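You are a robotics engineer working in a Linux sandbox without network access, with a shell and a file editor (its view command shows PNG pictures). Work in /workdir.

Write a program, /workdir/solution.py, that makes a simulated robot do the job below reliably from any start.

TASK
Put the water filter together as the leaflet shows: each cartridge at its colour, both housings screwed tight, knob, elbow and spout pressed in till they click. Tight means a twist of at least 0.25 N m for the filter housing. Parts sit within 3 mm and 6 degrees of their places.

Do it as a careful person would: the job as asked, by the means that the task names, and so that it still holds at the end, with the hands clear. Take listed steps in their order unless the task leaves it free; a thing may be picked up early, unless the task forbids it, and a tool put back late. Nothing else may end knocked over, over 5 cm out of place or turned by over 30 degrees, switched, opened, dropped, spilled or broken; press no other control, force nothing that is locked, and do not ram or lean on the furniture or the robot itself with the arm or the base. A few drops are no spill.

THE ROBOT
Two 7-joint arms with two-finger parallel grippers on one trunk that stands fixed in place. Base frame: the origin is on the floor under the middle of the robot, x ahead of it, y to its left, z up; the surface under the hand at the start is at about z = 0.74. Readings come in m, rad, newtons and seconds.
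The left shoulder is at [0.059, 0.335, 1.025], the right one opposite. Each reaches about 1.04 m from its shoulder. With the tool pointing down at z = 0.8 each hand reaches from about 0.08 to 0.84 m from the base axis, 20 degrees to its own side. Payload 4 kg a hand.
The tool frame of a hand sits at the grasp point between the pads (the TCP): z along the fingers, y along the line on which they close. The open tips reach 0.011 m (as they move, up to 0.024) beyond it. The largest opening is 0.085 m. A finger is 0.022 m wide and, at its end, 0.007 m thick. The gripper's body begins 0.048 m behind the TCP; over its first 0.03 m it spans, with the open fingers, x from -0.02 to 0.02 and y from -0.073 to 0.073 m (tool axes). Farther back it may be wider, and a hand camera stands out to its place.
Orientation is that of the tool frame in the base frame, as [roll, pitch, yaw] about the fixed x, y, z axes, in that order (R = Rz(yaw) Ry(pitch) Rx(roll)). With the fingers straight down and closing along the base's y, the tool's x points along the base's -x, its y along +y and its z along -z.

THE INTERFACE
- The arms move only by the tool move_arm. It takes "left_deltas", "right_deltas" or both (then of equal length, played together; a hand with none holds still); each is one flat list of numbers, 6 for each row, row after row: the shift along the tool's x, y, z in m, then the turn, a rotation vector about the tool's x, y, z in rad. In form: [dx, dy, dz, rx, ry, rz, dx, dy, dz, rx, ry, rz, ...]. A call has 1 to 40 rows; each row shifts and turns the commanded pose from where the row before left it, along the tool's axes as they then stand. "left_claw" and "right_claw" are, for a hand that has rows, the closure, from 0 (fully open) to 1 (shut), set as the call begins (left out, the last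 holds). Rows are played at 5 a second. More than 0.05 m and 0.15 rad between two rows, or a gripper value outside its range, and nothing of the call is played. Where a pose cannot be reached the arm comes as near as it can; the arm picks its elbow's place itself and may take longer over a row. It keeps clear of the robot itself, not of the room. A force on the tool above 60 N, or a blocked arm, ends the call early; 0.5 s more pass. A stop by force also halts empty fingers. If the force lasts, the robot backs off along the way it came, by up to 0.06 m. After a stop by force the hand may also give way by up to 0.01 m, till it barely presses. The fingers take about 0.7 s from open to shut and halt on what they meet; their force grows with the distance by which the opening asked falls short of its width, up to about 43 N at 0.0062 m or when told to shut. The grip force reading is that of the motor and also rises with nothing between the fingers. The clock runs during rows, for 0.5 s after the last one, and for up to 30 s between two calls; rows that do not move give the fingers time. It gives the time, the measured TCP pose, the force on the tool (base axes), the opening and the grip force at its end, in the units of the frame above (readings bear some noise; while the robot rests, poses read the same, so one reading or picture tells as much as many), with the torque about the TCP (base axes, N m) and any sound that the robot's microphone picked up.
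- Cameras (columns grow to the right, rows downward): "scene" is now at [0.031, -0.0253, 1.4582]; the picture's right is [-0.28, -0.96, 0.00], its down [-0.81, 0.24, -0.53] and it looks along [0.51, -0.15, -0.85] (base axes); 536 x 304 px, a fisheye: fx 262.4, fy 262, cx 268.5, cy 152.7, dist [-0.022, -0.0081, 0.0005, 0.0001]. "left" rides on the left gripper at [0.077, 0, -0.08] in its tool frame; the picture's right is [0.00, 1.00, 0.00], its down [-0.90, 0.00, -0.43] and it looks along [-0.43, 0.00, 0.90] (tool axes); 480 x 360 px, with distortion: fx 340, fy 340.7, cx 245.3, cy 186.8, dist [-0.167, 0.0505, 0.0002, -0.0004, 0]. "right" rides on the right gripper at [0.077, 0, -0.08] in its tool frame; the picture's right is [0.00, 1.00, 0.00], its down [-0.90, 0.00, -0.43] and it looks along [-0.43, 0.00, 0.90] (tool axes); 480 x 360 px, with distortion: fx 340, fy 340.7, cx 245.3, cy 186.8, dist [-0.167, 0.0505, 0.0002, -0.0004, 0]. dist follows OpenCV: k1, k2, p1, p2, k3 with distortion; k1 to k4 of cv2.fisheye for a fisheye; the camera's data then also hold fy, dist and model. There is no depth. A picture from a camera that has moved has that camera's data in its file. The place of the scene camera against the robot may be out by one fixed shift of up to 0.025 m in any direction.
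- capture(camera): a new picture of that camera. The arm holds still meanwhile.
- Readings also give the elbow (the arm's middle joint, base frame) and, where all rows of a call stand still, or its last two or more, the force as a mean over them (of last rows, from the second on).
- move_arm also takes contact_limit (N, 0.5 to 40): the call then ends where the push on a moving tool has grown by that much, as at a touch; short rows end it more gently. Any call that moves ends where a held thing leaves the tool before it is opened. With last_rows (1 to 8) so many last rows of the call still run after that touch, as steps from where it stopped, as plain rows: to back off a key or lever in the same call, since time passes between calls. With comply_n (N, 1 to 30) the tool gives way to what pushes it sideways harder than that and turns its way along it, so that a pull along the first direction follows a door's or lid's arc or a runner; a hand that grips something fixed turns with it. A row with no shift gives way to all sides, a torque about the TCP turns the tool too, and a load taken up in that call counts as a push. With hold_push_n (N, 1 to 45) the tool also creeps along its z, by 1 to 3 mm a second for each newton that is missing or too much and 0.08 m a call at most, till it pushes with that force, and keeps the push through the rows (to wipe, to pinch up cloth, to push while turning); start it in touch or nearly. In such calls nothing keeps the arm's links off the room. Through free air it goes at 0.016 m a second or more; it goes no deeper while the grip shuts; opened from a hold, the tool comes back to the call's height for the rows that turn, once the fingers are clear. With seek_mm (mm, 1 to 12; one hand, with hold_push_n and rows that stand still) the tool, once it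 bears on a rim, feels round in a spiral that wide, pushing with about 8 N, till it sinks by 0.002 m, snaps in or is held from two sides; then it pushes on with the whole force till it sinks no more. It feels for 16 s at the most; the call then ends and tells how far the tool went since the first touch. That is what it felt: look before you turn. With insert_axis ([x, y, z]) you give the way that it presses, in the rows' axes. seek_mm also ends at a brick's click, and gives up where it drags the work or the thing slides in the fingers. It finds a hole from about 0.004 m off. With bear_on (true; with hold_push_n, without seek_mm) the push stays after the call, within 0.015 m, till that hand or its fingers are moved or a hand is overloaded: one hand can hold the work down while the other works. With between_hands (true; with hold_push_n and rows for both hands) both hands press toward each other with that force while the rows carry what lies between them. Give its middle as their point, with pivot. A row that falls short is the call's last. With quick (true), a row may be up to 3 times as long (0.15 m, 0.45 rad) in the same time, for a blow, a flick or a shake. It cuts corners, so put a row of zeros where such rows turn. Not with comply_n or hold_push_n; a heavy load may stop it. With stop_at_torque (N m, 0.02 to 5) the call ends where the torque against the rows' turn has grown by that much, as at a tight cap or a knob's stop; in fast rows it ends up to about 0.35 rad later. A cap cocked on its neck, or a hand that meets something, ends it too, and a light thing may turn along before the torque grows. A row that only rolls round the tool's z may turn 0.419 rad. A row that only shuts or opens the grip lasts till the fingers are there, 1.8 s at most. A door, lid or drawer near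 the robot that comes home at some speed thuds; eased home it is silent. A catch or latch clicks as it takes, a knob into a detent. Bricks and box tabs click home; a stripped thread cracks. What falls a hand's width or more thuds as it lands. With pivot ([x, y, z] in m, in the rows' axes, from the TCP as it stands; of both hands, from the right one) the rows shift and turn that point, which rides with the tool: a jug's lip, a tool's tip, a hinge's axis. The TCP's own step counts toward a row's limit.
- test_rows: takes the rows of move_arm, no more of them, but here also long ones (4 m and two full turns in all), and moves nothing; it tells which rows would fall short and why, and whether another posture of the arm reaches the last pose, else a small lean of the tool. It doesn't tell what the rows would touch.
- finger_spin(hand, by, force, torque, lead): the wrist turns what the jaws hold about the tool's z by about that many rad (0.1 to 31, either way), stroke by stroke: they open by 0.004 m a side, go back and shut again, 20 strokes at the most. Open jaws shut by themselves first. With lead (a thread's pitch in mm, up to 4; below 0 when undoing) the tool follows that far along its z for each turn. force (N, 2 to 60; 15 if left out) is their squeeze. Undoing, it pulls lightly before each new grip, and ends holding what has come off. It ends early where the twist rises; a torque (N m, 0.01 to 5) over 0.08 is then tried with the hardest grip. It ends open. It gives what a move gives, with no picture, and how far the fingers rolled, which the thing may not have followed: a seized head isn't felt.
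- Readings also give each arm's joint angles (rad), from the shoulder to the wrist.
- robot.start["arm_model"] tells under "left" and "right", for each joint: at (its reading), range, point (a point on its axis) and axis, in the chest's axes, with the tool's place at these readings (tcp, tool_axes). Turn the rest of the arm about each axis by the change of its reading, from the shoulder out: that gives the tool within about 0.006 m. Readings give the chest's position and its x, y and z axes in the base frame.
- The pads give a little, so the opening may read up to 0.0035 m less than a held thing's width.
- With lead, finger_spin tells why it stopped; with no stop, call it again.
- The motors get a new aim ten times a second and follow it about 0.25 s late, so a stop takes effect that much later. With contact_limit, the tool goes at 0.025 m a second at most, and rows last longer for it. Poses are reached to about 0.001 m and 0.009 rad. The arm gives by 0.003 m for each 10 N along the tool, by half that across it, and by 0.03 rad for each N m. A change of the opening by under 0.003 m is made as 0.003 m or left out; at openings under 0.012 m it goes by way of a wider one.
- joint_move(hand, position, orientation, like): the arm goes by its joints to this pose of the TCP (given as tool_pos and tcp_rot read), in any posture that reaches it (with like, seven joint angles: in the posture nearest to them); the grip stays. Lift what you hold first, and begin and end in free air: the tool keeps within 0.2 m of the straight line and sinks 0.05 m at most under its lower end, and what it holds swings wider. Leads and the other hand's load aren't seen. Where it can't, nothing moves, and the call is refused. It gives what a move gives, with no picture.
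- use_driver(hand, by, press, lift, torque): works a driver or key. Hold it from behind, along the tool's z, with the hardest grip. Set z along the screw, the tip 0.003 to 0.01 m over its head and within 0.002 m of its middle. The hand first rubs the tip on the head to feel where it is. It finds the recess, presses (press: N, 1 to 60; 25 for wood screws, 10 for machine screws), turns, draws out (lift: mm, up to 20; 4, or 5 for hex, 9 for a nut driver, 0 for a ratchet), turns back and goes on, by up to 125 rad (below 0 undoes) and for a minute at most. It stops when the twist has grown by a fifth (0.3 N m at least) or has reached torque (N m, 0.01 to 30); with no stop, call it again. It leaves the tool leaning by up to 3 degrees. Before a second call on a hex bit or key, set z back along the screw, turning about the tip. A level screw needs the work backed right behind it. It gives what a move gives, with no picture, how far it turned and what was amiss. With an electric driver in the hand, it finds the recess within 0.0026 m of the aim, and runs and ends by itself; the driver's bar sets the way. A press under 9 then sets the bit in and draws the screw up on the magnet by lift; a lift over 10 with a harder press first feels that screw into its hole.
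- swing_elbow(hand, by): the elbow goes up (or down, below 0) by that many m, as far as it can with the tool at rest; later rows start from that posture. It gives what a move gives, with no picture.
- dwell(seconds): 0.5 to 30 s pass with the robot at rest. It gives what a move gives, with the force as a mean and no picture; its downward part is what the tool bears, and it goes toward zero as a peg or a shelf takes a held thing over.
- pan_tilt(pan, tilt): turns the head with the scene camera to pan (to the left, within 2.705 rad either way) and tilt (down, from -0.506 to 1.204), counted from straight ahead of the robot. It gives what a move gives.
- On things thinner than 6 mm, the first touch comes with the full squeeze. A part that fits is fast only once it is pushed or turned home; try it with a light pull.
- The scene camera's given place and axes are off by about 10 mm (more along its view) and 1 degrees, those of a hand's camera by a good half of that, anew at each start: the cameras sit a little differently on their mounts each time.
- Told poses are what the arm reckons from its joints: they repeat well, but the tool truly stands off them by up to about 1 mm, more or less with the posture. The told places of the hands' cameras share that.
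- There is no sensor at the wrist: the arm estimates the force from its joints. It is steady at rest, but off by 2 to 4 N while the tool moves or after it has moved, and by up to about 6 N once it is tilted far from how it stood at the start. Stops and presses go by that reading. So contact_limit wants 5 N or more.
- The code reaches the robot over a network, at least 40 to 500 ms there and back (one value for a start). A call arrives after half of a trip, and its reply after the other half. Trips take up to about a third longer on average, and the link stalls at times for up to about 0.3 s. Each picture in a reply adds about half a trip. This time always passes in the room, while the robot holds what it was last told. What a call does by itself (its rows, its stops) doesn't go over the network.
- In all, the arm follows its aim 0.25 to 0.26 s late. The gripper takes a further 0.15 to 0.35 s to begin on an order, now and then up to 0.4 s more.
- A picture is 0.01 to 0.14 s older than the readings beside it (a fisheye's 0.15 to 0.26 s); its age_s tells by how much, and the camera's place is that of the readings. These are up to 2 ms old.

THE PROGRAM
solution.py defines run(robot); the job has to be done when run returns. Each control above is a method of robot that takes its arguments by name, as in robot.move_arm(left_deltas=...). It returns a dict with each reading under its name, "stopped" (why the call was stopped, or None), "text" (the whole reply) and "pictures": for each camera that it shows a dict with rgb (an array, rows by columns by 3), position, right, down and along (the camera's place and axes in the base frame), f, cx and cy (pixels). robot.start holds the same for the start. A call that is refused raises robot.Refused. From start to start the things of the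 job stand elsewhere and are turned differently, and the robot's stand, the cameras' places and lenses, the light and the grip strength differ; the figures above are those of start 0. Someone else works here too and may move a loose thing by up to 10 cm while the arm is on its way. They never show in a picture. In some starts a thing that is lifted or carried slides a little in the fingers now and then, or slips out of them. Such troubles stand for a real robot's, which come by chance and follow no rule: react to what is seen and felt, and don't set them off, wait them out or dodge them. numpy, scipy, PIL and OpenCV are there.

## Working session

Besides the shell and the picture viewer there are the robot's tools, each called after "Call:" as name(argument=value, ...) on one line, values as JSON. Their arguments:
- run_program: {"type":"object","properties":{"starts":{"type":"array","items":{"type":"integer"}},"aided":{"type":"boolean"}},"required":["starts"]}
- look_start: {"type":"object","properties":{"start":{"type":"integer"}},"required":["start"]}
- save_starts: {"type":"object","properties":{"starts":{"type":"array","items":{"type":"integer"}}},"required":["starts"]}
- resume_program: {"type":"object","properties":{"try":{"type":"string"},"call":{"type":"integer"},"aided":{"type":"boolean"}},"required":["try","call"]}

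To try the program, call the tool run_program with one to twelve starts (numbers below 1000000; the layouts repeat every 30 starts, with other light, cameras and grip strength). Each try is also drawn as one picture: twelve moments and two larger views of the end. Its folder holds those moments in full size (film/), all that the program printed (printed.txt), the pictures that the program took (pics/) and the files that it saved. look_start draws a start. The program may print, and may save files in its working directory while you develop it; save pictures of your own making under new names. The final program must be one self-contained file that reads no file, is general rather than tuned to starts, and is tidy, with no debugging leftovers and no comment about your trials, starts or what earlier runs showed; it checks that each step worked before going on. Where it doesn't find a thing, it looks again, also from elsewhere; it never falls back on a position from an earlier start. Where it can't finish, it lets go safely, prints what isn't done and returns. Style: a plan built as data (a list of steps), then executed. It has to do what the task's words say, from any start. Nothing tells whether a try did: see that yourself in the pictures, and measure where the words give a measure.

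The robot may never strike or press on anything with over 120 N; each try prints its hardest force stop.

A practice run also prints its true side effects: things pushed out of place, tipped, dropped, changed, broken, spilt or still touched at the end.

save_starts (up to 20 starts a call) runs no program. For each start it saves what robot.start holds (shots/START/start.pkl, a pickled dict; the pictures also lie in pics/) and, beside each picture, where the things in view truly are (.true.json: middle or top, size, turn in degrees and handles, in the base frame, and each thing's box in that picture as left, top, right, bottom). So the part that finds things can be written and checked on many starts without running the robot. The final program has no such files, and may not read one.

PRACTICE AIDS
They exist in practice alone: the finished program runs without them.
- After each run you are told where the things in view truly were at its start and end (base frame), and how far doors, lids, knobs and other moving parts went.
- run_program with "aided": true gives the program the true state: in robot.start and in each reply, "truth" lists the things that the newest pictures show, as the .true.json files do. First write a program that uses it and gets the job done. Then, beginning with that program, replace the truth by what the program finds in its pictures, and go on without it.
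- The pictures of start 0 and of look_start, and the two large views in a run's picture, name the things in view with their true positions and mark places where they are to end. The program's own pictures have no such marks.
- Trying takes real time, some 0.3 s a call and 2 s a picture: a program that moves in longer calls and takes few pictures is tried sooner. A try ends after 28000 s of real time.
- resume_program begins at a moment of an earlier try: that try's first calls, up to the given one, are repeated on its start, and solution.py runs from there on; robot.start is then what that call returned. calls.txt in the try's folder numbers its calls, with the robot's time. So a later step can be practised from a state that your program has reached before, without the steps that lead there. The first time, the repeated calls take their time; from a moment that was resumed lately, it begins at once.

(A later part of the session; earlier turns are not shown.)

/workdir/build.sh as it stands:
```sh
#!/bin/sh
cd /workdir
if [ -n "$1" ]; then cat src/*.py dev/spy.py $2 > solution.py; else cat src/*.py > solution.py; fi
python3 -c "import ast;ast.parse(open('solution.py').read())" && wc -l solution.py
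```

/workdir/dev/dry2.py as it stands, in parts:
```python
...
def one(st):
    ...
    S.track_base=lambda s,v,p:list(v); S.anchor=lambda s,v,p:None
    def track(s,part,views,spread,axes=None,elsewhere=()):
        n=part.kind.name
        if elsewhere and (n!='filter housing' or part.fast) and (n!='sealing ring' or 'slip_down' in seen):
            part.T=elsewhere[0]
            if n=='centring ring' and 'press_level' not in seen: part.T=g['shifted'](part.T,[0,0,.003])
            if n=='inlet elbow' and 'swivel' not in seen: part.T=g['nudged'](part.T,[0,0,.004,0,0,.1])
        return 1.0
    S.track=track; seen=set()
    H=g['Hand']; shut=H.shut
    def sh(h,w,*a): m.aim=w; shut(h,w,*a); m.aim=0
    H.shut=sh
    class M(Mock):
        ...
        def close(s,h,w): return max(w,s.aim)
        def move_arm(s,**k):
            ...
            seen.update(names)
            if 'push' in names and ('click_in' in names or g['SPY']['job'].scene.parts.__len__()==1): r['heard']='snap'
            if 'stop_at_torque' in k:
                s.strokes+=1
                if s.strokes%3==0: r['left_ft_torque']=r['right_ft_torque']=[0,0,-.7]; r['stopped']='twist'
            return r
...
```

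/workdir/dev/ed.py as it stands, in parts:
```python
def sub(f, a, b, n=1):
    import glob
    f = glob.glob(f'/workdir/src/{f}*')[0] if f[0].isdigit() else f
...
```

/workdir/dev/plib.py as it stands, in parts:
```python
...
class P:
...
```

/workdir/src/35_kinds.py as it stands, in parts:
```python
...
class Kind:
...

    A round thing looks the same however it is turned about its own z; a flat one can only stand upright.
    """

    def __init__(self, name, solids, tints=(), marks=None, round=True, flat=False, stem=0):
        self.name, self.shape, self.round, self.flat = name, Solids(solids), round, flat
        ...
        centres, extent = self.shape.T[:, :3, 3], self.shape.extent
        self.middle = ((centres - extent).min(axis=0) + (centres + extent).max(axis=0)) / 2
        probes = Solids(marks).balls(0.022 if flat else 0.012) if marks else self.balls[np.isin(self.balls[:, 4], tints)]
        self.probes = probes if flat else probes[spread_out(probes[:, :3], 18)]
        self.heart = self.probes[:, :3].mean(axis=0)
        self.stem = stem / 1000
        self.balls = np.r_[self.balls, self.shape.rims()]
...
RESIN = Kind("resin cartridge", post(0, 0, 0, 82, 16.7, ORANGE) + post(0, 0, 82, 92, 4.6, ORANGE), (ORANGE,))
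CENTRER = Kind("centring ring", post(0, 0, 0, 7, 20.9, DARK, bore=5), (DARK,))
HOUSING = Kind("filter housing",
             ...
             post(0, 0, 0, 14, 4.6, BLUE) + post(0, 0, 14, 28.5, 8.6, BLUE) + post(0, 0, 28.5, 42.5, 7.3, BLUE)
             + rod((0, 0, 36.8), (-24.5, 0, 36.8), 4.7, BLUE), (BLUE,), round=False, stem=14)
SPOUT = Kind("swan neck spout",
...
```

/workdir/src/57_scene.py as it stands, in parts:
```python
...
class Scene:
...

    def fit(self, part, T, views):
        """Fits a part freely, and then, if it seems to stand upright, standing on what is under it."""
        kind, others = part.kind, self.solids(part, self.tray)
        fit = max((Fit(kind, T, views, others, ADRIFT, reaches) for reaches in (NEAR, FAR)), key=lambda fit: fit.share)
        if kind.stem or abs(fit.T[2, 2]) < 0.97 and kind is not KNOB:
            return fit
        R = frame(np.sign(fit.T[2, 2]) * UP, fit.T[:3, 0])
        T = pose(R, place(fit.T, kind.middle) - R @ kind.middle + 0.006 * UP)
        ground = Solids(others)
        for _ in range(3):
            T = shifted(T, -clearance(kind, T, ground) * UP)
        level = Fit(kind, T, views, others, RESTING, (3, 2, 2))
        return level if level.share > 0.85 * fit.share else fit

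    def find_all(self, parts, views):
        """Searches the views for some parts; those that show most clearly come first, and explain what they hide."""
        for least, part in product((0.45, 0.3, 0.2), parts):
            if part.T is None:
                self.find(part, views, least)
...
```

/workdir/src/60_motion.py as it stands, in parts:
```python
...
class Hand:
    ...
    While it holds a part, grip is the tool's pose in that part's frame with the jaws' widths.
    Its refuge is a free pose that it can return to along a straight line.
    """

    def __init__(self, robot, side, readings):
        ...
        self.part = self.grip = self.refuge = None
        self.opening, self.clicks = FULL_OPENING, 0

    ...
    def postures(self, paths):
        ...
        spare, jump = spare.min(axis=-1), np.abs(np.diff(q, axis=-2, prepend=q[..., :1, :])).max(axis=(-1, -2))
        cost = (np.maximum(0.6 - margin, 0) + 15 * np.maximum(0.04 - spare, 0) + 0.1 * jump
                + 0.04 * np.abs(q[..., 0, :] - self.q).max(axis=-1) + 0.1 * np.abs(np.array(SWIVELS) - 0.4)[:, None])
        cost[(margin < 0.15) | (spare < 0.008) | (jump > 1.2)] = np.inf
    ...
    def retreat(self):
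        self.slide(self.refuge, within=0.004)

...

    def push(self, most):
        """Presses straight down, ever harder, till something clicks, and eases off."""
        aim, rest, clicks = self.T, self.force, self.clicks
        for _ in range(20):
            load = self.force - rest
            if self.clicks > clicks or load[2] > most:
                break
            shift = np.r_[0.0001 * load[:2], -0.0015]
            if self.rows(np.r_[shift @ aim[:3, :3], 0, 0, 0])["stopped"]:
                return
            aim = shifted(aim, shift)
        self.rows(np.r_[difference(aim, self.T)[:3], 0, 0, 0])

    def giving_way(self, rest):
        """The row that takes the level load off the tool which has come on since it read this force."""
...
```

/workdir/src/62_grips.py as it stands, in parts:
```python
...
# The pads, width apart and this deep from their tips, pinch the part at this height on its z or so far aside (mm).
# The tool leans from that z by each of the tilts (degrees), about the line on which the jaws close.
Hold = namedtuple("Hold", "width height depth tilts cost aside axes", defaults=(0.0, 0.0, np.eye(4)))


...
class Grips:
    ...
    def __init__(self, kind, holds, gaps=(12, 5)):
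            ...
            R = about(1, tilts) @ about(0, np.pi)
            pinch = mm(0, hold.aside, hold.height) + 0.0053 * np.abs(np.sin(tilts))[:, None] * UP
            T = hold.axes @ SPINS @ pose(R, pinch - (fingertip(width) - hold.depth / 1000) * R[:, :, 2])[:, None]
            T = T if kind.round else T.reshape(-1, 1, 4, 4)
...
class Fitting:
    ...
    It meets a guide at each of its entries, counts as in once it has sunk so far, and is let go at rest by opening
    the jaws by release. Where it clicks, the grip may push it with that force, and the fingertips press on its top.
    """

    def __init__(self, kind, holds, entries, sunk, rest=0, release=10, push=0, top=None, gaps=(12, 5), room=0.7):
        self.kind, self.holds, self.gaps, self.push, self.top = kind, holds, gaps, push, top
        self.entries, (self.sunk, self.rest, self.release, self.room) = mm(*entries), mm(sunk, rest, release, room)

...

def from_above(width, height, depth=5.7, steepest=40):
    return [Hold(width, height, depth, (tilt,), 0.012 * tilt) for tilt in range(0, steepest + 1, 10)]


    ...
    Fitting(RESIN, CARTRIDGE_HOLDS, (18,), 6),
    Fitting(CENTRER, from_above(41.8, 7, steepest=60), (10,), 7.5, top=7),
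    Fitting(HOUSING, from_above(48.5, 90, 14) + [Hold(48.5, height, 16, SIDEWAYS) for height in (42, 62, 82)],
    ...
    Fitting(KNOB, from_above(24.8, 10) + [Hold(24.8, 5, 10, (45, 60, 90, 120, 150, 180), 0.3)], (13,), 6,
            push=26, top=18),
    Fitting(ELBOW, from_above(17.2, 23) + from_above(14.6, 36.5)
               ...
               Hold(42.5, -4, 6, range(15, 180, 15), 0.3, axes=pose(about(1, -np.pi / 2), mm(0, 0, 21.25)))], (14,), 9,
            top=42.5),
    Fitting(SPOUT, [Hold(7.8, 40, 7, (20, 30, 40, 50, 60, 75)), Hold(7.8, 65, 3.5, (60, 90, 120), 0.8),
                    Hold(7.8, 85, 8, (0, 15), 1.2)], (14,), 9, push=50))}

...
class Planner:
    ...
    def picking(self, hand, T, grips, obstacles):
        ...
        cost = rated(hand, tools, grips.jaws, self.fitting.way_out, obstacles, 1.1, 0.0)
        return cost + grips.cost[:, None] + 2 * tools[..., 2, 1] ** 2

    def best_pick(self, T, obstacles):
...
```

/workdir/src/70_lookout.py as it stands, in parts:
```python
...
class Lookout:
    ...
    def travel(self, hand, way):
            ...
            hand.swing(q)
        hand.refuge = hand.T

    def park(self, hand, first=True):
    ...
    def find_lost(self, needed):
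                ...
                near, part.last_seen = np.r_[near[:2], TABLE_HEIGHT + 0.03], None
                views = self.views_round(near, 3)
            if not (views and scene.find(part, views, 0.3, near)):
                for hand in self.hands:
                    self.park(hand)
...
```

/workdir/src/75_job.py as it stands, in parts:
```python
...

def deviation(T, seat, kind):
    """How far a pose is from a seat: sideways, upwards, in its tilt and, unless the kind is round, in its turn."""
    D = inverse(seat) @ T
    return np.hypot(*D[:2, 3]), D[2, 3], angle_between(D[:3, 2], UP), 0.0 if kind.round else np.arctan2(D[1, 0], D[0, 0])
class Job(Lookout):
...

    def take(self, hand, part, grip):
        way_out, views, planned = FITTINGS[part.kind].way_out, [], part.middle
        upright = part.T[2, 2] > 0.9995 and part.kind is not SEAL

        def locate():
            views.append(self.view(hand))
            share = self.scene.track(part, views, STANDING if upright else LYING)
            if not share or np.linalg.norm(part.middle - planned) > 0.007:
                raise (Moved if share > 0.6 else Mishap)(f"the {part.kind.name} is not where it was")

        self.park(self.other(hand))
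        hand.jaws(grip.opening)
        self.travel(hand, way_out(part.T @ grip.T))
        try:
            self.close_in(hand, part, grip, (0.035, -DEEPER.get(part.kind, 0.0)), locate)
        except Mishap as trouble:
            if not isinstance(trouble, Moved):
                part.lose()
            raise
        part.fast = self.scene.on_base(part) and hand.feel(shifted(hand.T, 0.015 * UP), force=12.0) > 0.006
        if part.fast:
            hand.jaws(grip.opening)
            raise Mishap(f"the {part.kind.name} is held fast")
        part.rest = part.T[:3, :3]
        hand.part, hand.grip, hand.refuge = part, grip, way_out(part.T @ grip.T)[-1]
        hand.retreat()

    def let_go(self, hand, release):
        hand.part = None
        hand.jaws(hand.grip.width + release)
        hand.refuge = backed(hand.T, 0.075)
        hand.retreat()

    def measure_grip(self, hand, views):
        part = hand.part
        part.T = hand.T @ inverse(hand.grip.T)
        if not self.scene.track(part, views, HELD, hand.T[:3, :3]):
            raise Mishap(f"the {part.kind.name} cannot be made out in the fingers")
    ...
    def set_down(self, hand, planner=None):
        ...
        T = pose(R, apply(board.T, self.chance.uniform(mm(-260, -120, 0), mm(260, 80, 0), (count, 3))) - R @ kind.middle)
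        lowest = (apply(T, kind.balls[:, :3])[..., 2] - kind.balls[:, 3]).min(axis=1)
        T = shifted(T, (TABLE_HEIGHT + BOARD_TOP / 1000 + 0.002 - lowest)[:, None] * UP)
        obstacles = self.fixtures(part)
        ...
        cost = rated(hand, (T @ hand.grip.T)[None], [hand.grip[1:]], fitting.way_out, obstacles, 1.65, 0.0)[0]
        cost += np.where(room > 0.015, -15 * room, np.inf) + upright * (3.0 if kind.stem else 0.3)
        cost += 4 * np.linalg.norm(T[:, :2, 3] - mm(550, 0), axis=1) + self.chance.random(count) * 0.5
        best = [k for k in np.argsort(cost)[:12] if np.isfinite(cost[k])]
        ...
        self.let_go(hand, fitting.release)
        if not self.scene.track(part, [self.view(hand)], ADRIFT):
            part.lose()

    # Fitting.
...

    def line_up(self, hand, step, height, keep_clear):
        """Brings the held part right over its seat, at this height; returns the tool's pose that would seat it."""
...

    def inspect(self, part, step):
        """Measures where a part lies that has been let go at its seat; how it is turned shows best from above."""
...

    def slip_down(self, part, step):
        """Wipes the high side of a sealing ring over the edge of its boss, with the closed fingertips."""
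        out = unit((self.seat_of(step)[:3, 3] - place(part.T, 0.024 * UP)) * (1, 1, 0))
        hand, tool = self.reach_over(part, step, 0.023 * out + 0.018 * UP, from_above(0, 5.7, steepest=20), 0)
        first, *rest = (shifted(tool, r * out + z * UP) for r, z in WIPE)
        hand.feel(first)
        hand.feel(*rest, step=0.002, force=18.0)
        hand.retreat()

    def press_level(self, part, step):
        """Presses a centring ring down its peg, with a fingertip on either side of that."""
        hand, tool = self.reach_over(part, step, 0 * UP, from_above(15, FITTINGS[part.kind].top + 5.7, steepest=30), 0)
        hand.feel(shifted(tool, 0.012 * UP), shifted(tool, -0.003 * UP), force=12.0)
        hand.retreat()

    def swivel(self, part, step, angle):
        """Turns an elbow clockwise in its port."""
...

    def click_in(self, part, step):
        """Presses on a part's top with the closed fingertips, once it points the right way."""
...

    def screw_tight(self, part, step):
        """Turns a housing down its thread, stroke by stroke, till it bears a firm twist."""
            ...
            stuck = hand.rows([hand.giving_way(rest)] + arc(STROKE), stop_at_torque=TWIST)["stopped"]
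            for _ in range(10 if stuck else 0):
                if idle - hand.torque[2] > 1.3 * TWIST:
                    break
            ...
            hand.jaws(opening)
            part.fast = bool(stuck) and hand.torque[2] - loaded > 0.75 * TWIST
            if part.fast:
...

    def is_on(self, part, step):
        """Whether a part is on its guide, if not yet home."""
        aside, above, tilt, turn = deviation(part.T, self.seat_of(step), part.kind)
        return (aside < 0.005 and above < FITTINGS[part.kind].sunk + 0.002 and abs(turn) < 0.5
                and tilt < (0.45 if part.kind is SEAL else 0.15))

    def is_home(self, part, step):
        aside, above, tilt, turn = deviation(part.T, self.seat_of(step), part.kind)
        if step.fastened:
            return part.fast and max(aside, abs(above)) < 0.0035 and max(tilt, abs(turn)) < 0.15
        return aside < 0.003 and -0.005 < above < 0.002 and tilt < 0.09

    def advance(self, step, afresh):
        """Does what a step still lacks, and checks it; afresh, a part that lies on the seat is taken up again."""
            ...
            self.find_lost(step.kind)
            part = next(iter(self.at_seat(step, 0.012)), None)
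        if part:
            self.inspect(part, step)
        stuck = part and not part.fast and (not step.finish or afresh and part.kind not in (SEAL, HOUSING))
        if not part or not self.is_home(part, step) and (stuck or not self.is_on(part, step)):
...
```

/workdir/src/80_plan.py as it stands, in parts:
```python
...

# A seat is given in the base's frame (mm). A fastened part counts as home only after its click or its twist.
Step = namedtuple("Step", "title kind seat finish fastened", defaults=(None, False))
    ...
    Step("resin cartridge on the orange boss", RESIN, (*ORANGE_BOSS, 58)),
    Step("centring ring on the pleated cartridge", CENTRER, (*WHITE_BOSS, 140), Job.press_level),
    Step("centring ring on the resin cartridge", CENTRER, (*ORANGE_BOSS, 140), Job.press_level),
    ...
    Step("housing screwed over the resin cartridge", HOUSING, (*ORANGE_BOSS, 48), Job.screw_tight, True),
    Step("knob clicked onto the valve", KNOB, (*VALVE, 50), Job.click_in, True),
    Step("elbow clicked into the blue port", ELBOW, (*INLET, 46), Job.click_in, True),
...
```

```bash
cd /workdir; cp -r src /tmp/src_019; cd dev; python3 - <<'E'
from ed import *
# kinds
sub('35','''    A round thing looks the same however it is turned about its own z; a flat one can only stand upright.
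''','''    A round thing looks the same however it is turned about its own z; a flat one can only stand upright.
    One with a stem stands in a hole that deep, or else lies on its side with its branch drooping by that angle.
''')
sub('35','flat=False, stem=0):','flat=False, stem=0, droop=0.0):')
sub('35','''        self.middle = ((centres - extent).min(axis=0) + (centres + extent).max(axis=0)) / 2
''','''        self.middle = ((centres - extent).min(axis=0) + (centres + extent).max(axis=0)) / 2 * (UP if stem else 1)
''')
sub('35','self.stem = stem / 1000','self.stem, self.droop = stem / 1000, droop')
sub('35','post(0, 0, 0, 7, 20.9, DARK, bore=5)','post(0, 0, 0, 8, 20.9, DARK, bore=5)')
sub('35','(BLUE,), round=False, stem=14)','(BLUE,), round=False, stem=14, droop=0.17)')
# scene
between('57','    def fit(self, part, T, views):','    def find_all','''    def fit(self, part, T, views):
        """Fits a part freely and then, if it seems to stand upright or to lie flat, settled on what is under it."""
        kind, others = part.kind, self.solids(part, self.tray)
        free = max((Fit(kind, T, views, others, ADRIFT, reaches) for reaches in (NEAR, FAR)), key=lambda fit: fit.share)
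        z = free.T[:3, 2]
        if kind.stem and abs(z[2]) < 0.3:
            R = frame(z * (1, 1, 0), np.cross(UP, z)) @ about(2, [kind.droop, np.pi - kind.droop])
        elif not kind.stem and (abs(z[2]) > 0.97 or kind is KNOB):
            R = frame(np.sign(z[2]) * UP, free.T[:3, 0])[None]
        else:
            return free
        T, ground = pose(R, place(free.T, kind.middle) - R @ kind.middle + 0.006 * UP), Solids(others)
        for _ in range(3):
            T = shifted(T, -clearance(kind, T, ground)[:, None] * UP)
        settled = max((Fit(kind, t, views, others, RESTING, (3, 2, 2)) for t in T), key=lambda fit: fit.share)
        return settled if settled.share > 0.85 * free.share else free

''')
# motion
sub('60','''    Its refuge is a free pose that it can return to along a straight line.
''','''    Its refuge is a free pose that it can return to along a straight line, and idle the force that it read there.
    It shuns the poses in which it has failed to pick something up.
''')
sub('60','self.opening, self.clicks = FULL_OPENING, 0','self.opening, self.clicks, self.idle, self.shunned = FULL_OPENING, 0, self.force, []')
sub('60','''        cost = (np.maximum(0.6 - margin, 0) + 15 * np.maximum(0.04 - spare, 0) + 0.1 * jump
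                + 0.04''','''        cost = (np.maximum(0.6 - margin, 0) + 15 * np.maximum(0.04 - spare, 0) + 2 * np.maximum(1 - spare / 0.025, 0) ** 2
                + 0.1 * jump + 0.04''')
sub('60','self.slide(self.refuge, within=0.004)','self.slide(self.refuge, within=0.012)')
between('60','    def push(self, most):','    def giving_way','''    def push(self, most):
        """Presses straight down, ever harder, till something clicks or the force is that great, and eases off."""
        aim, clicks = self.T, self.clicks
        for _ in range(40):
            load = self.force - self.idle
            if self.clicks > clicks or load[2] > most:
                break
            shift = np.r_[0.0001 * load[:2], -0.0015]
            if self.rows(np.r_[shift @ aim[:3, :3], 0, 0, 0])["stopped"]:
                return
            aim = shifted(aim, shift)
        self.rows(np.r_[difference(aim, self.T)[:3], 0, 0, 0])

''')
sub('70','        hand.refuge = hand.T\n','        hand.refuge, hand.idle = hand.T, hand.force\n')
# grips
sub('62','''# The tool leans from that z by each of the tilts (degrees), about the line on which the jaws close.
Hold = namedtuple("Hold", "width height depth tilts cost aside axes", defaults=(0.0, 0.0, np.eye(4)))''',
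'''# The tool leans from that z by each of the tilts (degrees), about the line on which the jaws close.
# Leaning pads that only press are set off by corner, so that their lower corner comes over the part's middle.
Hold = namedtuple("Hold", "width height depth tilts cost aside corner axes", defaults=(0.0, 0.0, 0.0, np.eye(4)))''')
sub('62','''            pinch = mm(0, hold.aside, hold.height) + 0.0053 * np.abs(np.sin(tilts))[:, None] * UP
''','''            pinch = mm(*((-hold.corner * np.sign(t), hold.aside, hold.height + 5.3 * abs(np.sin(t))) for t in tilts))
''')
sub('62','''    the jaws by release. Where it clicks, the grip may push it with that force, and the fingertips press on its top.
    """

    def __init__(self, kind, holds, entries, sunk, rest=0, release=10, push=0, top=None, gaps=(12, 5), room=0.7):
        self.kind, self.holds, self.gaps, self.push, self.top = kind, holds, gaps, push, top
''','''    the jaws by release. If it is a push fit, the grip may push it with that force, and the fingertips press it so.
    """

    def __init__(self, kind, holds, entries, sunk, rest=0, release=10, push=0, presses=None, gaps=(12, 5), room=0.7):
        self.kind, self.holds, self.gaps, self.push, self.presses = kind, holds, gaps, push, presses
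''')
sub('62','''def from_above(width, height, depth=5.7, steepest=40):
    return [Hold(width, height, depth, (tilt,), 0.012 * tilt) for tilt in range(0, steepest + 1, 10)]
''','''def from_above(width, height, depth=5.7, steepest=40, corner=0.0):
    return [Hold(width, height, depth, (tilt,), 0.012 * tilt, corner=corner) for tilt in range(0, steepest + 1, 10)]


def pressing(top, width=0):
    return from_above(width, top + 5.7, corner=6.5)
''')
sub('62','(10,), 7.5, top=7),','(10,), 8.5, push=28, presses=pressing(8, 15)),')
sub('62','push=26, top=18),','push=30, presses=pressing(18)),')
sub('62','top=42.5),','presses=pressing(42.5)),')
sub('62','(14,), 9, push=50))}','(14,), 9, push=52))}')
sub('62','''        return cost + grips.cost[:, None] + 2 * tools[..., 2, 1] ** 2
''','''        for T in hand.shunned:
            cost += 3 * np.exp(-2 * np.sum(((tools - T) * (1, 1, 1, 40)) ** 2, axis=(-1, -2)))
        return cost + grips.cost[:, None] + 2 * tools[..., 2, 1] ** 2
''')
# job
between('75','WIPE = ','\n\ndef deviation','''
# Ways of the closed fingertips at a sealing ring: how far out from its seat towards its high side, and how high.
WIPE, NUDGE = mm((21, 23), (21, 18.5), (24, 14), (25, 6)), mm((-50, 20), (-50, 2), (-30, 2))
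''')
between('75','    def take(self','    def measure_grip','''    def take(self, hand, part, grip):
        way_out, views, planned = FITTINGS[part.kind].way_out, [], part.middle
        settled = part.T[2, 2] > 0.9995 and part.kind is not SEAL or part.kind.stem and abs(part.T[2, 2]) < 0.01

        def locate():
            views.append(self.view(hand))
            share = self.scene.track(part, views, STANDING if settled else LYING)
            if not share or np.linalg.norm(part.middle - planned) > 0.007:
                raise (Moved if share > 0.6 else Mishap)(f"the {part.kind.name} is not where it was")

        self.park(self.other(hand))
        hand.jaws(grip.opening)
        self.travel(hand, way_out(part.T @ grip.T))
        try:
            self.close_in(hand, part, grip, (0.035, -DEEPER.get(part.kind, 0.0)), locate)
        except Mishap as trouble:
            if not isinstance(trouble, Moved):
                hand.shunned.append(part.T @ grip.T)
                part.lose()
            raise
        part.fast = self.scene.on_base(part) and hand.feel(shifted(hand.T, 0.015 * UP), force=12.0) > 0.006
        if part.fast:
            hand.jaws(grip.opening)
            raise Mishap(f"the {part.kind.name} is held fast")
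        part.rest = part.T[:3, :3]
        hand.part, hand.grip, hand.refuge = part, grip, way_out(part.T @ grip.T)[-1]
        hand.retreat()

    def let_go(self, hand, release):
        """Opens the jaws, gives way to whatever they meet in that, and draws back."""
        hand.part, before = None, hand.T
        hand.jaws(hand.grip.width + release)
        hand.rows(np.r_[1.3 * difference(before, hand.T)[:3], 0, 0, 0])
        hand.refuge = backed(hand.T, 0.075)
        hand.retreat()

''')
sub('75','''        lowest = (apply(T, kind.balls[:, :3])[..., 2] - kind.balls[:, 3]).min(axis=1)
''','''        foot, lowest = ((apply(T, balls[:, :3])[..., 2] - balls[:, 3]).min(axis=1)
                        for balls in (kind.balls, carried(hand.grip.T, hand.balls())))
''')
sub('75','''        cost += np.where(room > 0.015, -15 * room, np.inf) + upright * (3.0 if kind.stem else 0.3)
''','''        cost += np.where((room > 0.015) & (foot < lowest + 0.02), 200 * (foot - lowest) - 15 * room, np.inf)
        cost += upright * (3.0 if kind.stem else 0.3)
''')
sub('75','''        if not self.scene.track(part, [self.view(hand)], ADRIFT):
            part.lose()
''','''        views = [self.view(hand)]
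        if self.scene.track(part, views, ADRIFT):
            part.T = self.scene.fit(part, part.T, views).T
        else:
            part.lose()
''')
between('75','    def line_up','    def inspect','''    def hover(self, hand, tools, height):
        """Takes the held part to this height over its seat, for the first of these seating poses that can be reached."""
        fitting = FITTINGS[hand.part.kind]
        cost = hand.rate(fitting.way_in(np.array(tools))[1:3], hand_balls(hand.width), self.fixtures(hand.part),
                         fitting.room - 0.002)
        tool = next(compress(tools, np.isfinite(cost)), None)
        if tool is None:
            raise Mishap(f"the {hand.part.kind.name} has shifted in the fingers")
        hand.feel(shifted(tool, height * UP))
        return tool

    def line_up(self, hand, step, height, keep_clear):
        """Brings the held part right over its seat, at this height; returns the tool's pose that would seat it."""
        part = hand.part
        for _ in range(4):
            self.measure_grip(hand, self.look_at_seat(hand, step, height, 2, keep_clear))
            seat = self.seat_of(step)
            if part.kind.round:
                seat = pose(frame(seat[:3, 2], part.T[:3, 0]), seat[:3, 3])
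            aside, above, tilt, turn = deviation(part.T, seat, part.kind)
            askew = max(tilt, abs(turn))
            as_held = [shifted(hand.T, seat[:3, 3] - part.T[:3, 3])] if askew < 0.06 else []
            tool = self.hover(hand, [seat @ hand.grip.T] + as_held, height)
            if aside < 0.0018 and askew < 0.04 and above < height + 0.006:
                break
        return tool

    def true_up(self, hand, step, tool, height, keep_clear):
        """Turns the held part to point the right way, as seen from above; returns the tool's pose that would seat it."""
        part, watcher, seat = hand.part, self.other(hand), self.seat_of(step)
        top = part.kind.probes[np.argsort(part.kind.probes[:, 2])[-4:], :3]
        if self.watch(watcher, apply(part.T, top), apply(seat, [(9, 0, 0)] + [(0, 9, 0)] * 3), keep_clear, 0.85):
            for _ in range(3):
                turned = part.T @ pose(about(2, [-0.3, -0.15, 0.15, 0.3]))
                if self.scene.track(part, [self.view(watcher)], SEATED, elsewhere=turned) < 0.55:
                    break
                turn = deviation(part.T, seat, part.kind)[3]
                hand.grip = hand.grip._replace(T=inverse(seat) @ self.turned(step, tool, turn))
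                tool = self.hover(hand, [seat @ hand.grip.T], height)
                if abs(turn) < 0.04:
                    break
        return tool

    def lower(self, hand, tool, height, enough, push=0):
        """Lowers the held part towards this height over its seat; if it sticks, feels for the way in, and then pushes."""
        def sticks():
            return hand.T[2, 3] > tool[2, 3] + enough

        hand.feel(shifted(tool, height * UP))
        if sticks():
            hand.seek()
            hand.feel(pose(tool[:3, :3], np.r_[hand.T[:2, 3], tool[2, 3] + height]))
        if sticks() and push:
            hand.push(min(push, 25))
        if sticks():
            raise Mishap(f"the {hand.part.kind.name} did not go in")

    def insert(self, hand, step, tool):
        part, fitting, watcher = hand.part, FITTINGS[step.kind], self.other(hand)
        way, seat = fitting.way_in(tool), self.seat_of(step)
        swept = [item for T in way[1:] for item in hand_solids(T, hand.width + 0.01)]
        self.park(watcher)
        self.travel(hand, way)
        heights = *fitting.entries, fitting.entries[0] + max(part.kind.heart[2] * bool(part.kind.stem), 0.015)
        self.watch(watcher, [place(seat, height * UP) for height in heights], [(way[1] @ hand.mount)[:3, 3]], swept)
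        for entry, following in zip(fitting.entries, (*fitting.entries[1:], None)):
            tool = self.line_up(hand, step, entry + 0.004, swept)
            if following:
                self.lower(hand, tool, following + 0.004, following + 0.01)
        if part.kind is SPOUT:
            tool = self.true_up(hand, step, tool, entry + 0.004, swept)
        self.lower(hand, tool, fitting.rest - 0.003, fitting.sunk, fitting.push)
        if fitting.push and not part.fast:
            hand.push(fitting.push)
        self.let_go(hand, fitting.release)

''')
between('75','    def slip_down','    def swivel','''    def slip_down(self, part, step):
        """Nudges a sealing ring that hangs beside its seat nearer, or wipes its high side over the edge of the boss."""
        seat = self.seat_of(step)
        beside = deviation(part.T, seat, part.kind)[0] > 0.005
        out = unit((seat[:3, 3] - place(part.T, 0.024 * UP)) * (1, 1, 0))
        spots = [r * out + z * UP for r, z in (NUDGE if beside else WIPE)]
        hand, tool = self.reach_over(part, step, spots[1], from_above(0, 5.7, steepest=20), 0)
        first, *rest = (shifted(tool, spot - spots[1]) for spot in spots)
        hand.feel(first)
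        hand.feel(*rest, step=0.002, force=8.0 if beside else 18.0)
        hand.retreat()

''')
between('75','    def click_in','    def screw_tight','''    def press_home(self, part, step):
        """Once a part points the right way, presses on its top till it clicks; a centring ring, till it is down."""
        turn = deviation(part.T, self.seat_of(step), part.kind)[3]
        if abs(turn) > 0.045:
            return self.swivel(part, step, turn)
        hand, tool = self.reach_over(part, step, 0 * UP, FITTINGS[part.kind].presses, 0)
        clicks = hand.clicks
        hand.feel(shifted(tool, 0.015 * UP), shifted(tool, -0.003 * UP))
        if hand.clicks == clicks:
            hand.push(50.0)
        part.fast = part.fast or hand.clicks > clicks or part.kind is CENTRER and hand.T[2, 3] < tool[2, 3] + 0.0045
        hand.retreat()

''')
sub('75','''            for _ in range(10 if stuck else 0):
                if idle - hand.torque[2] > 1.3 * TWIST:''','''            for _ in range(6 if stuck else 0):
                if hand.torque[2] - idle > 1.2 * TWIST:''')
sub('75','part.fast = bool(stuck) and hand.torque[2] - loaded > 0.75 * TWIST','part.fast = bool(stuck) and loaded - hand.torque[2] > 0.75 * TWIST')
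between('75','    def is_on','    def advance','''    def is_on(self, part, step):
        """Whether a part is on its guide, if not yet home."""
        aside, above, tilt, turn = deviation(part.T, self.seat_of(step), part.kind)
        widest, steepest = {SEAL: (0.014, 0.5), CENTRER: (0.005, 0.3)}.get(part.kind, (0.005, 0.15))
        return aside < widest and tilt < steepest and above < FITTINGS[part.kind].sunk + 0.003 and abs(turn) < 0.5

    def is_home(self, part, step):
        aside, above, tilt, turn = deviation(part.T, self.seat_of(step), part.kind)
        if step.fastened:
            return part.fast and max(aside, abs(above)) < 0.004 and max(tilt, abs(turn)) < 0.15
        return aside < 0.003 and -0.005 < above < 0.002 and tilt < 0.09

''')
sub('75','self.at_seat(step, 0.012)','self.at_seat(step, 0.016)')
sub('75','part.kind not in (SEAL, HOUSING)','part.kind not in (CENTRER, HOUSING)')
sub('80','Job.press_level)','Job.press_home, True)',2)
sub('80','Job.click_in','Job.press_home',2)
sub('80','only after its click or its twist.','only after its click, press or twist.')
E
grep -n "compress" ../src/00_head.py; sed -n 1,14p ../src/75_job.py
```

```text
5:from itertools import compress, product
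# ---------------------------------------------------------------- the work

STROKE, TWIST = 2.1, 0.5
DEEPER = {SEAL: 0.003, CENTRER: 0.0015}

# Ways of the closed fingertips at a sealing ring: how far out from its seat towards its high side, and how high.
WIPE, NUDGE = mm((21, 23), (21, 18.5), (24, 14), (25, 6)), mm((-50, 20), (-50, 2), (-30, 2))


def deviation(T, seat, kind):
    """How far a pose is from a seat: sideways, upwards, in its tilt and, unless the kind is round, in its turn."""
    D = inverse(seat) @ T
    return np.hypot(*D[:2, 3]), D[2, 3], angle_between(D[:3, 2], UP), 0.0 if kind.round else np.arctan2(D[1, 0], D[0, 0])
```

```bash
cd /workdir/dev; python3 - <<'E'
from ed import *
sub('75','hand.rows(np.r_[1.3 * difference(before, hand.T)[:3], 0, 0, 0])','hand.rows(difference(before, hand.T) * (0, 1.3, 0, 0, 0, 0))')
sub('57','''    def find_all(self, parts, views):''','''    def review(self, views, point):
        """Fits the loose parts round a point anew, as they may have been brushed."""
        for part in self.parts:
            if part.T is not None and np.linalg.norm(part.middle - point) < 0.15 and not self.on_base(part):
                showing = best_views(views, part.middle)
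                fit = self.fit(part, part.T, showing) if len(showing) > 1 else None
                if fit and fit.share > 0.6:
                    part.T = fit.T

    def find_all(self, parts, views):''')
sub('70','''                views = self.views_round(near, 3)
''','''                views = self.views_round(near, 3)
                scene.review(views, near)
''')
f='/workdir/dev/dry2.py'
between(f,'    def track(s,part','    S.track=track','''    def track(s,part,views,spread,axes=None,elsewhere=()):
        n=part.kind.name
        if len(elsewhere)==4:
            if 'true' not in seen: part.T=g['nudged'](part.T,[0,0,0,0,0,.15]); seen.add('true'); print(st,'true_up looked')
        elif elsewhere and (n!='filter housing' or part.fast) and (n!='sealing ring' or 'slip_down' in seen):
            part.T=elsewhere[0]
            if n=='inlet elbow' and 'swivel' not in seen: part.T=g['nudged'](part.T,[0,0,.004,0,0,.1])
        return 1.0
    S.review=lambda s,v,p:None
''')
sub(f,"('click_in' in names or g['SPY']['job'].scene.parts.__len__()==1)","('press_home' in names or len(g['SPY']['job'].scene.parts) in (1,6,7))")
sub(f,"r['left_ft_torque']=r['right_ft_torque']=[0,0,-.7]","r['left_ft_torque']=r['right_ft_torque']=[0,0,.7]")
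E
cd ..; export OMP_NUM_THREADS=1 OPENBLAS_NUM_THREADS=1; ./build.sh dev; time python3 dev/dry2.py 0 3 8 14 2>&1 | tail -30
```

```text
2313 solution.py
3 true_up looked
end 895.7 calls 475 pics 132 cpu 36
3 t 896 calls 343
0 true_up looked
end 973.9 calls 503 pics 135 cpu 64
0 t 974 calls 368
8 true_up looked
end 1007.7 calls 485 pics 132 cpu 36
8 t 1008 calls 353
14 true_up looked
end 903.7 calls 472 pics 128 cpu 37
14 t 904 calls 344
real	1m42.304s
user	2m52.190s
sys	0m0.945s
```

```bash
cd /workdir; export OMP_NUM_THREADS=1 OPENBLAS_NUM_THREADS=1; timeout 570 python3 dev/dry2.py 1 2 4 5 6 7 9 10 12 18 20 21 22 23 25 26 27 28 29 2>&1 | grep -v "^end" | tr '\n' ';'
```

```text
2 true_up looked;2 t 894 calls 353;1 true_up looked;1 t 917 calls 353;5 true_up looked;5 t 884 calls 339;4 true_up looked;4 t 902 calls 349;7 true_up looked;7 t 967 calls 366;6 true_up looked;6 t 939 calls 360;9 true_up looked;9 t 955 calls 359;10 true_up looked;10 t 903 calls 351;12 true_up looked;12 t 986 calls 377;18 true_up looked;18 t 939 calls 368;20 true_up looked;20 t 933 calls 366;21 true_up looked;21 t 903 calls 342;23 true_up looked;23 t 971 calls 357;22 true_up looked;22 t 966 calls 385;25 true_up looked;25 t 942 calls 362;26 true_up looked;26 t 881 calls 343;27 true_up looked;27 t 1041 calls 371;28 true_up looked;28 t 957 calls 370;29 true_up looked;29 t 900 calls 352;
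```

```bash
cd /workdir/dev; export OMP_NUM_THREADS=1 OPENBLAS_NUM_THREADS=1; cat t2.py | head -50; mkdir -p /tmp/fit_bak; cp ../data/fit*.pkl /tmp/fit_bak/
```

```text
from cal0 import *
import time
MID={'swan neck spout':mm(21.5,0,66.5),'valve knob':mm(0,0,10),'inlet elbow':mm(-8,0,22)}
def check(K,P,tr):
    mid=MID.get(K.name,K.middle)
    t=min([t for t in tr if t['name']==K.name],key=lambda t:np.linalg.norm(t['centre']-place(P,mid)))
    e=(place(P,mid)-t['centre'])*1000; tilt=np.degrees(angle_between(P[:3,2],UP))-t['tilt']
    yaw=0 if K.round else np.degrees(wrapped(np.arctan2(P[1,0],P[0,0])-np.radians(t['yaw'])))
    return e,tilt,yaw
def one(k):
    d,cams,V,tr=getviews(k,('wide','side','close')); sc=Scene(np.random.default_rng(0)); t0=time.process_time()
    W=[v for v in V if v.tag=='wide']; assert sc.find_station(W); sc.find_leaflet(W); o=f"{k}"; out=[]
    t=[t for t in tr if 'leaflet' in t['name']][0]; R=pose(about(2,np.radians(t['yaw'])),[*t['centre'][:2],.74])@pose(p=[0,-.0992,0]); o+=f" leaf {sc.leaflet.score:.2f} {np.round(difference(R,sc.leaflet.T)[[0,1,5]]*1000)}"
    sc.base.T,sc.board.T,sh=calibrate(V,sc.base.T,sc.board.T,(4,3,2,2)); sc.find_tray(V)
    t=[t for t in tr if 'tray' in t['name']][0]; R=pose(about(2,np.radians(t['yaw']+90)),[*t['centre'][:2],.74]); e=difference(R,sc.tray.T)*1000; e[5]=wrapped(e[5]/500)*500; o+=f" tray {sc.tray.score:.2f} {np.round(e[[0,1,5]])} "
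    bad=''
    sc.find_all(sc.parts,V)
    for p in sc.parts:
        ok=p.T is not None; o+=f" {p.rating*100:.0f}"
        if not ok: bad+=f'\n     {p.kind.name} NOT FOUND'; continue
        e,tilt,yaw=check(p.kind,p.T,tr); out.append((p.kind.name,e,tilt,yaw,p.rating))
        if np.linalg.norm(e)>3 or abs(tilt)>6 or abs(yaw)>8: bad+=f'\n     {p.kind.name} {np.round(e,1)} {tilt:.0f} {yaw:.0f}'
    pickle.dump(dict(B=sc.base.T,D=sc.board.T,L=sc.leaflet.T,Y=sc.tray.T,parts=[(p.kind.name,p.T) for p in sc.parts if p.T is not None],out=out,cor={h:c.correction for h,c in cams.items()}),open(f'/workdir/data/fit{k}.pkl','wb'))
    return o+f" t {time.process_time()-t0:.0f}"+bad
if __name__=='__main__':
    for o in Pool(2).imap(one,list(map(int,sys.argv[1:])) or range(30)): print(o,flush=True)
```

```bash
cd /workdir/dev; export OMP_NUM_THREADS=1 OPENBLAS_NUM_THREADS=1; timeout 570 python3 t2.py 0 1 2 3 5 6 7 8 9 10 11 12 13 15 16 17 18 19 20 22 | grep -v " leaf " ; python3 - <<'E'
import pickle,numpy as np
for k in (0,1,2,3,5,6,7,8,9,10,11,12,13,15,16,17,18,19,20,22):
    f=pickle.load(open(f'/workdir/data/fit{k}.pkl','rb'))
    T=[T for n,T in f['parts'] if 'elbow' in n][0]; o=[o for o in f['out'] if 'elbow' in o[0]][0]
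    print(k,'zz %.3f xz %.2f'%(T[2,2],T[2,0]),np.round(o[1],1),'tilt %.0f yaw %.0f r %.2f'%o[2:],end=' | ')
E
```

```text
     inlet elbow [-0.4 -0.2 -0.8] 8 -17
0 zz 0.000 xz 0.17 [ 1.  -0.3 -1. ] tilt -1 yaw -1 r 0.59 | 1 zz -0.025 xz 0.80 [-0.4 -0.2 -0.8] tilt 8 yaw -17 r 0.55 | 2 zz -0.280 xz 0.57 [ 1.1  0.8 -0.9] tilt 2 yaw -1 r 0.54 | 3 zz -0.069 xz 0.70 [1.2 0.2 0.5] tilt 3 yaw -2 r 0.52 | 5 zz 0.000 xz 0.17 [-0.8  0.3 -1.2] tilt -1 yaw -0 r 0.66 | 6 zz 0.001 xz 0.17 [ 0.1  0.9 -0.8] tilt -1 yaw -1 r 0.60 | 7 zz 0.001 xz 0.17 [ 0.7 -0.1 -0.9] tilt -1 yaw -0 r 0.56 | 8 zz 0.000 xz 0.17 [ 0.3  0.7 -1.2] tilt -1 yaw -1 r 0.62 | 9 zz 0.000 xz 0.17 [ 0.7 -0.8 -1.7] tilt -1 yaw 0 r 0.51 | 10 zz -0.000 xz 0.17 [-0.6  0.6 -1.2] tilt -1 yaw 0 r 0.61 | 11 zz -0.000 xz 0.17 [ 0.1 -0.3 -0.4] tilt -1 yaw 0 r 0.58 | 12 zz 0.402 xz -0.02 [ 0.8 -1.4 -0.2] tilt -3 yaw -0 r 0.56 | 13 zz -0.001 xz 0.17 [ 0.8  0.9 -0.9] tilt -1 yaw -0 r 0.53 | 15 zz 0.001 xz 0.17 [ 1.9  1.4 -0.7] tilt -1 yaw 2 r 0.56 | 16 zz 0.001 xz 0.17 [ 1.2  0.2 -1.4] tilt -1 yaw -1 r 0.59 | 17 zz 0.001 xz 0.17 [ 0.7  1.2 -0.6] tilt -1 yaw 0 r 0.60 | 18 zz 0.021 xz -0.49 [ 1.9  1.5 -0.2] tilt -2 yaw -1 r 0.57 | 19 zz 0.000 xz 0.17 [ 0.7  0.9 -1.1] tilt -1 yaw -0 r 0.58 | 20 zz 0.001 xz 0.17 [ 0.1  0.2 -0.9] tilt -1 yaw 0 r 0.62 | 22 zz 0.002 xz 0.17 [ 0.3  0.9 -1.2] tilt -1 yaw -1 r 0.61 | 
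```

```bash
cd /workdir/dev; cat ov.py | head -40; grep -l elbow *.py | tr '\n' ' '
```

```text
from cal0 import *
def kinds(): return {K.name:K for K in (RESIN,HOUSING,SEAL,KNOB,ELBOW,PLEATED,SPOUT,CENTRER)}
def crops(k,name,n=4,half=.075,which=0):
    d,cams,V,tr=getviews(k,('wide','side','close')); f=pickle.load(open(f'/workdir/data/fit{k}.pkl','rb'))
    for h in cams: cams[h].correction=f['cor'][h]
    c=np.array([t for t in tr if name in t['name']][which]['centre']); out=[]
    vs=sorted([v for v in V if v.camera.inside(v.project(c),20) and not v.fingers[tuple(v.project(c).astype(int)[::-1])]],key=lambda v:np.linalg.norm(v.eye-c))[:n]
    for v in vs:
        p=v.project(c); r=half*340/np.linalg.norm(v.eye-c); s=150/r; M=np.array([[s,0,150-s*p[0]],[0,s,150-s*p[1]]])
        im=cv2.warpAffine(np.clip(v.rgb*1.15,0,255).astype(np.uint8)[...,::-1],M,(300,300),flags=cv2.INTER_CUBIC)
        for nm,P in f['parts']:
            m=Match(v,kinds()[nm].shape,P,[],2)
            for t,o,nn,su in zip(m.targets,m.offsets,m.normals,m.sure):
                q=M@np.r_[t-o*nn,1]; cv2.circle(im,tuple(np.round(q*8).astype(int)),8,(0,255,0) if abs(o)<1.2 and su>.3 else (0,0,255),-1,cv2.LINE_AA,3)
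        out.append(im)
    return out+[np.zeros((300,300,3),np.uint8)]*(n-len(out))
if __name__=='__main__':
    ims=[];lab=[]
    for a in sys.argv[1:]:
        k,nm,*r=a.split(':'); ims+=crops(int(k),nm,3,float(r[0]) if r else .075,int(r[1]) if len(r)>1 else 0); lab+=[a]*3
    mont(ims,'/workdir/v/a.png',6,1,lab)
c2.py dims.py dry2.py e2.py geo2.py rl.py spy.py t2.py tr1.py 
```

```bash
cd /workdir/dev; export OMP_NUM_THREADS=1 OPENBLAS_NUM_THREADS=1; python3 ov.py 1:elbow:.04 3:elbow:.04 18:elbow:.04 2:elbow:.04
```

```text
(no output)
```

View /workdir/v/a.png

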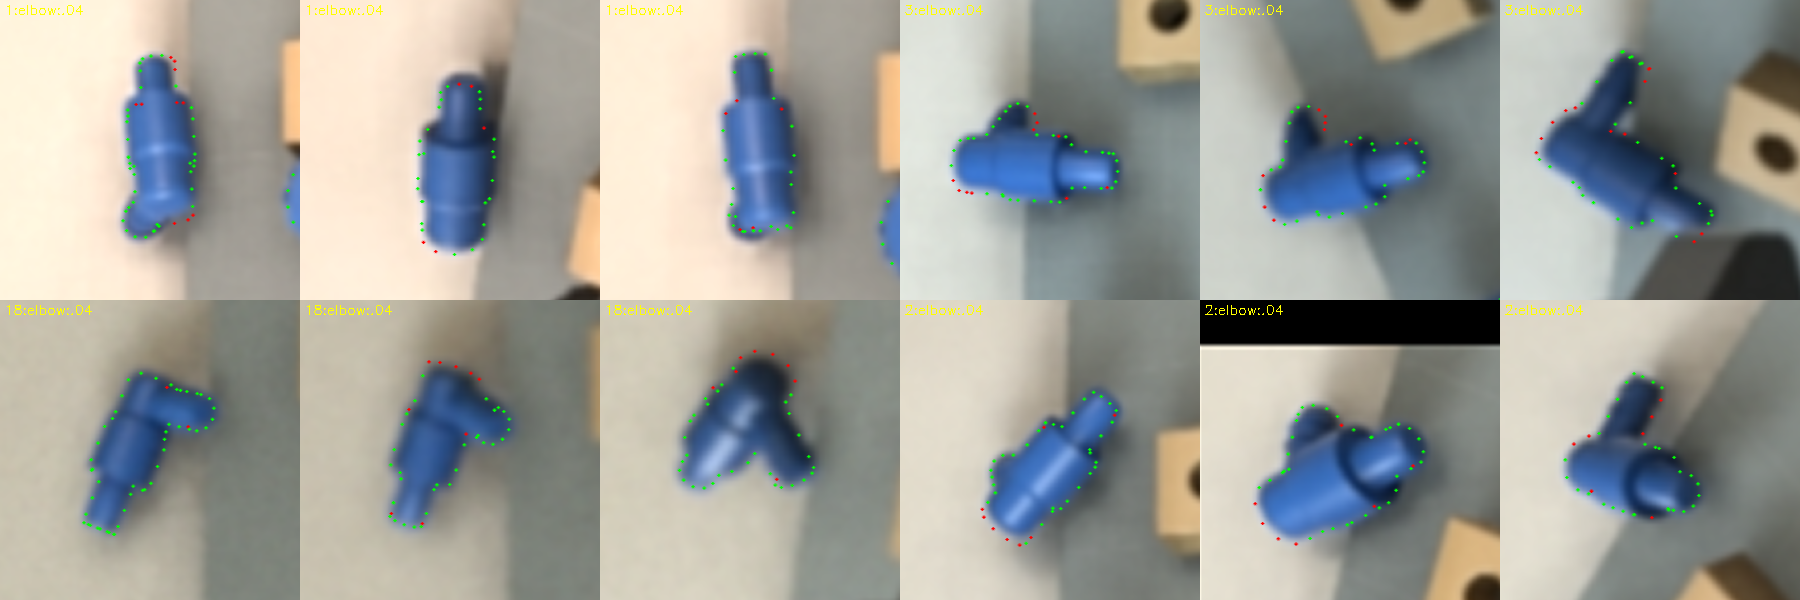

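```bash
cd /workdir; ./build.sh dev
```

```text
2313 solution.py
```

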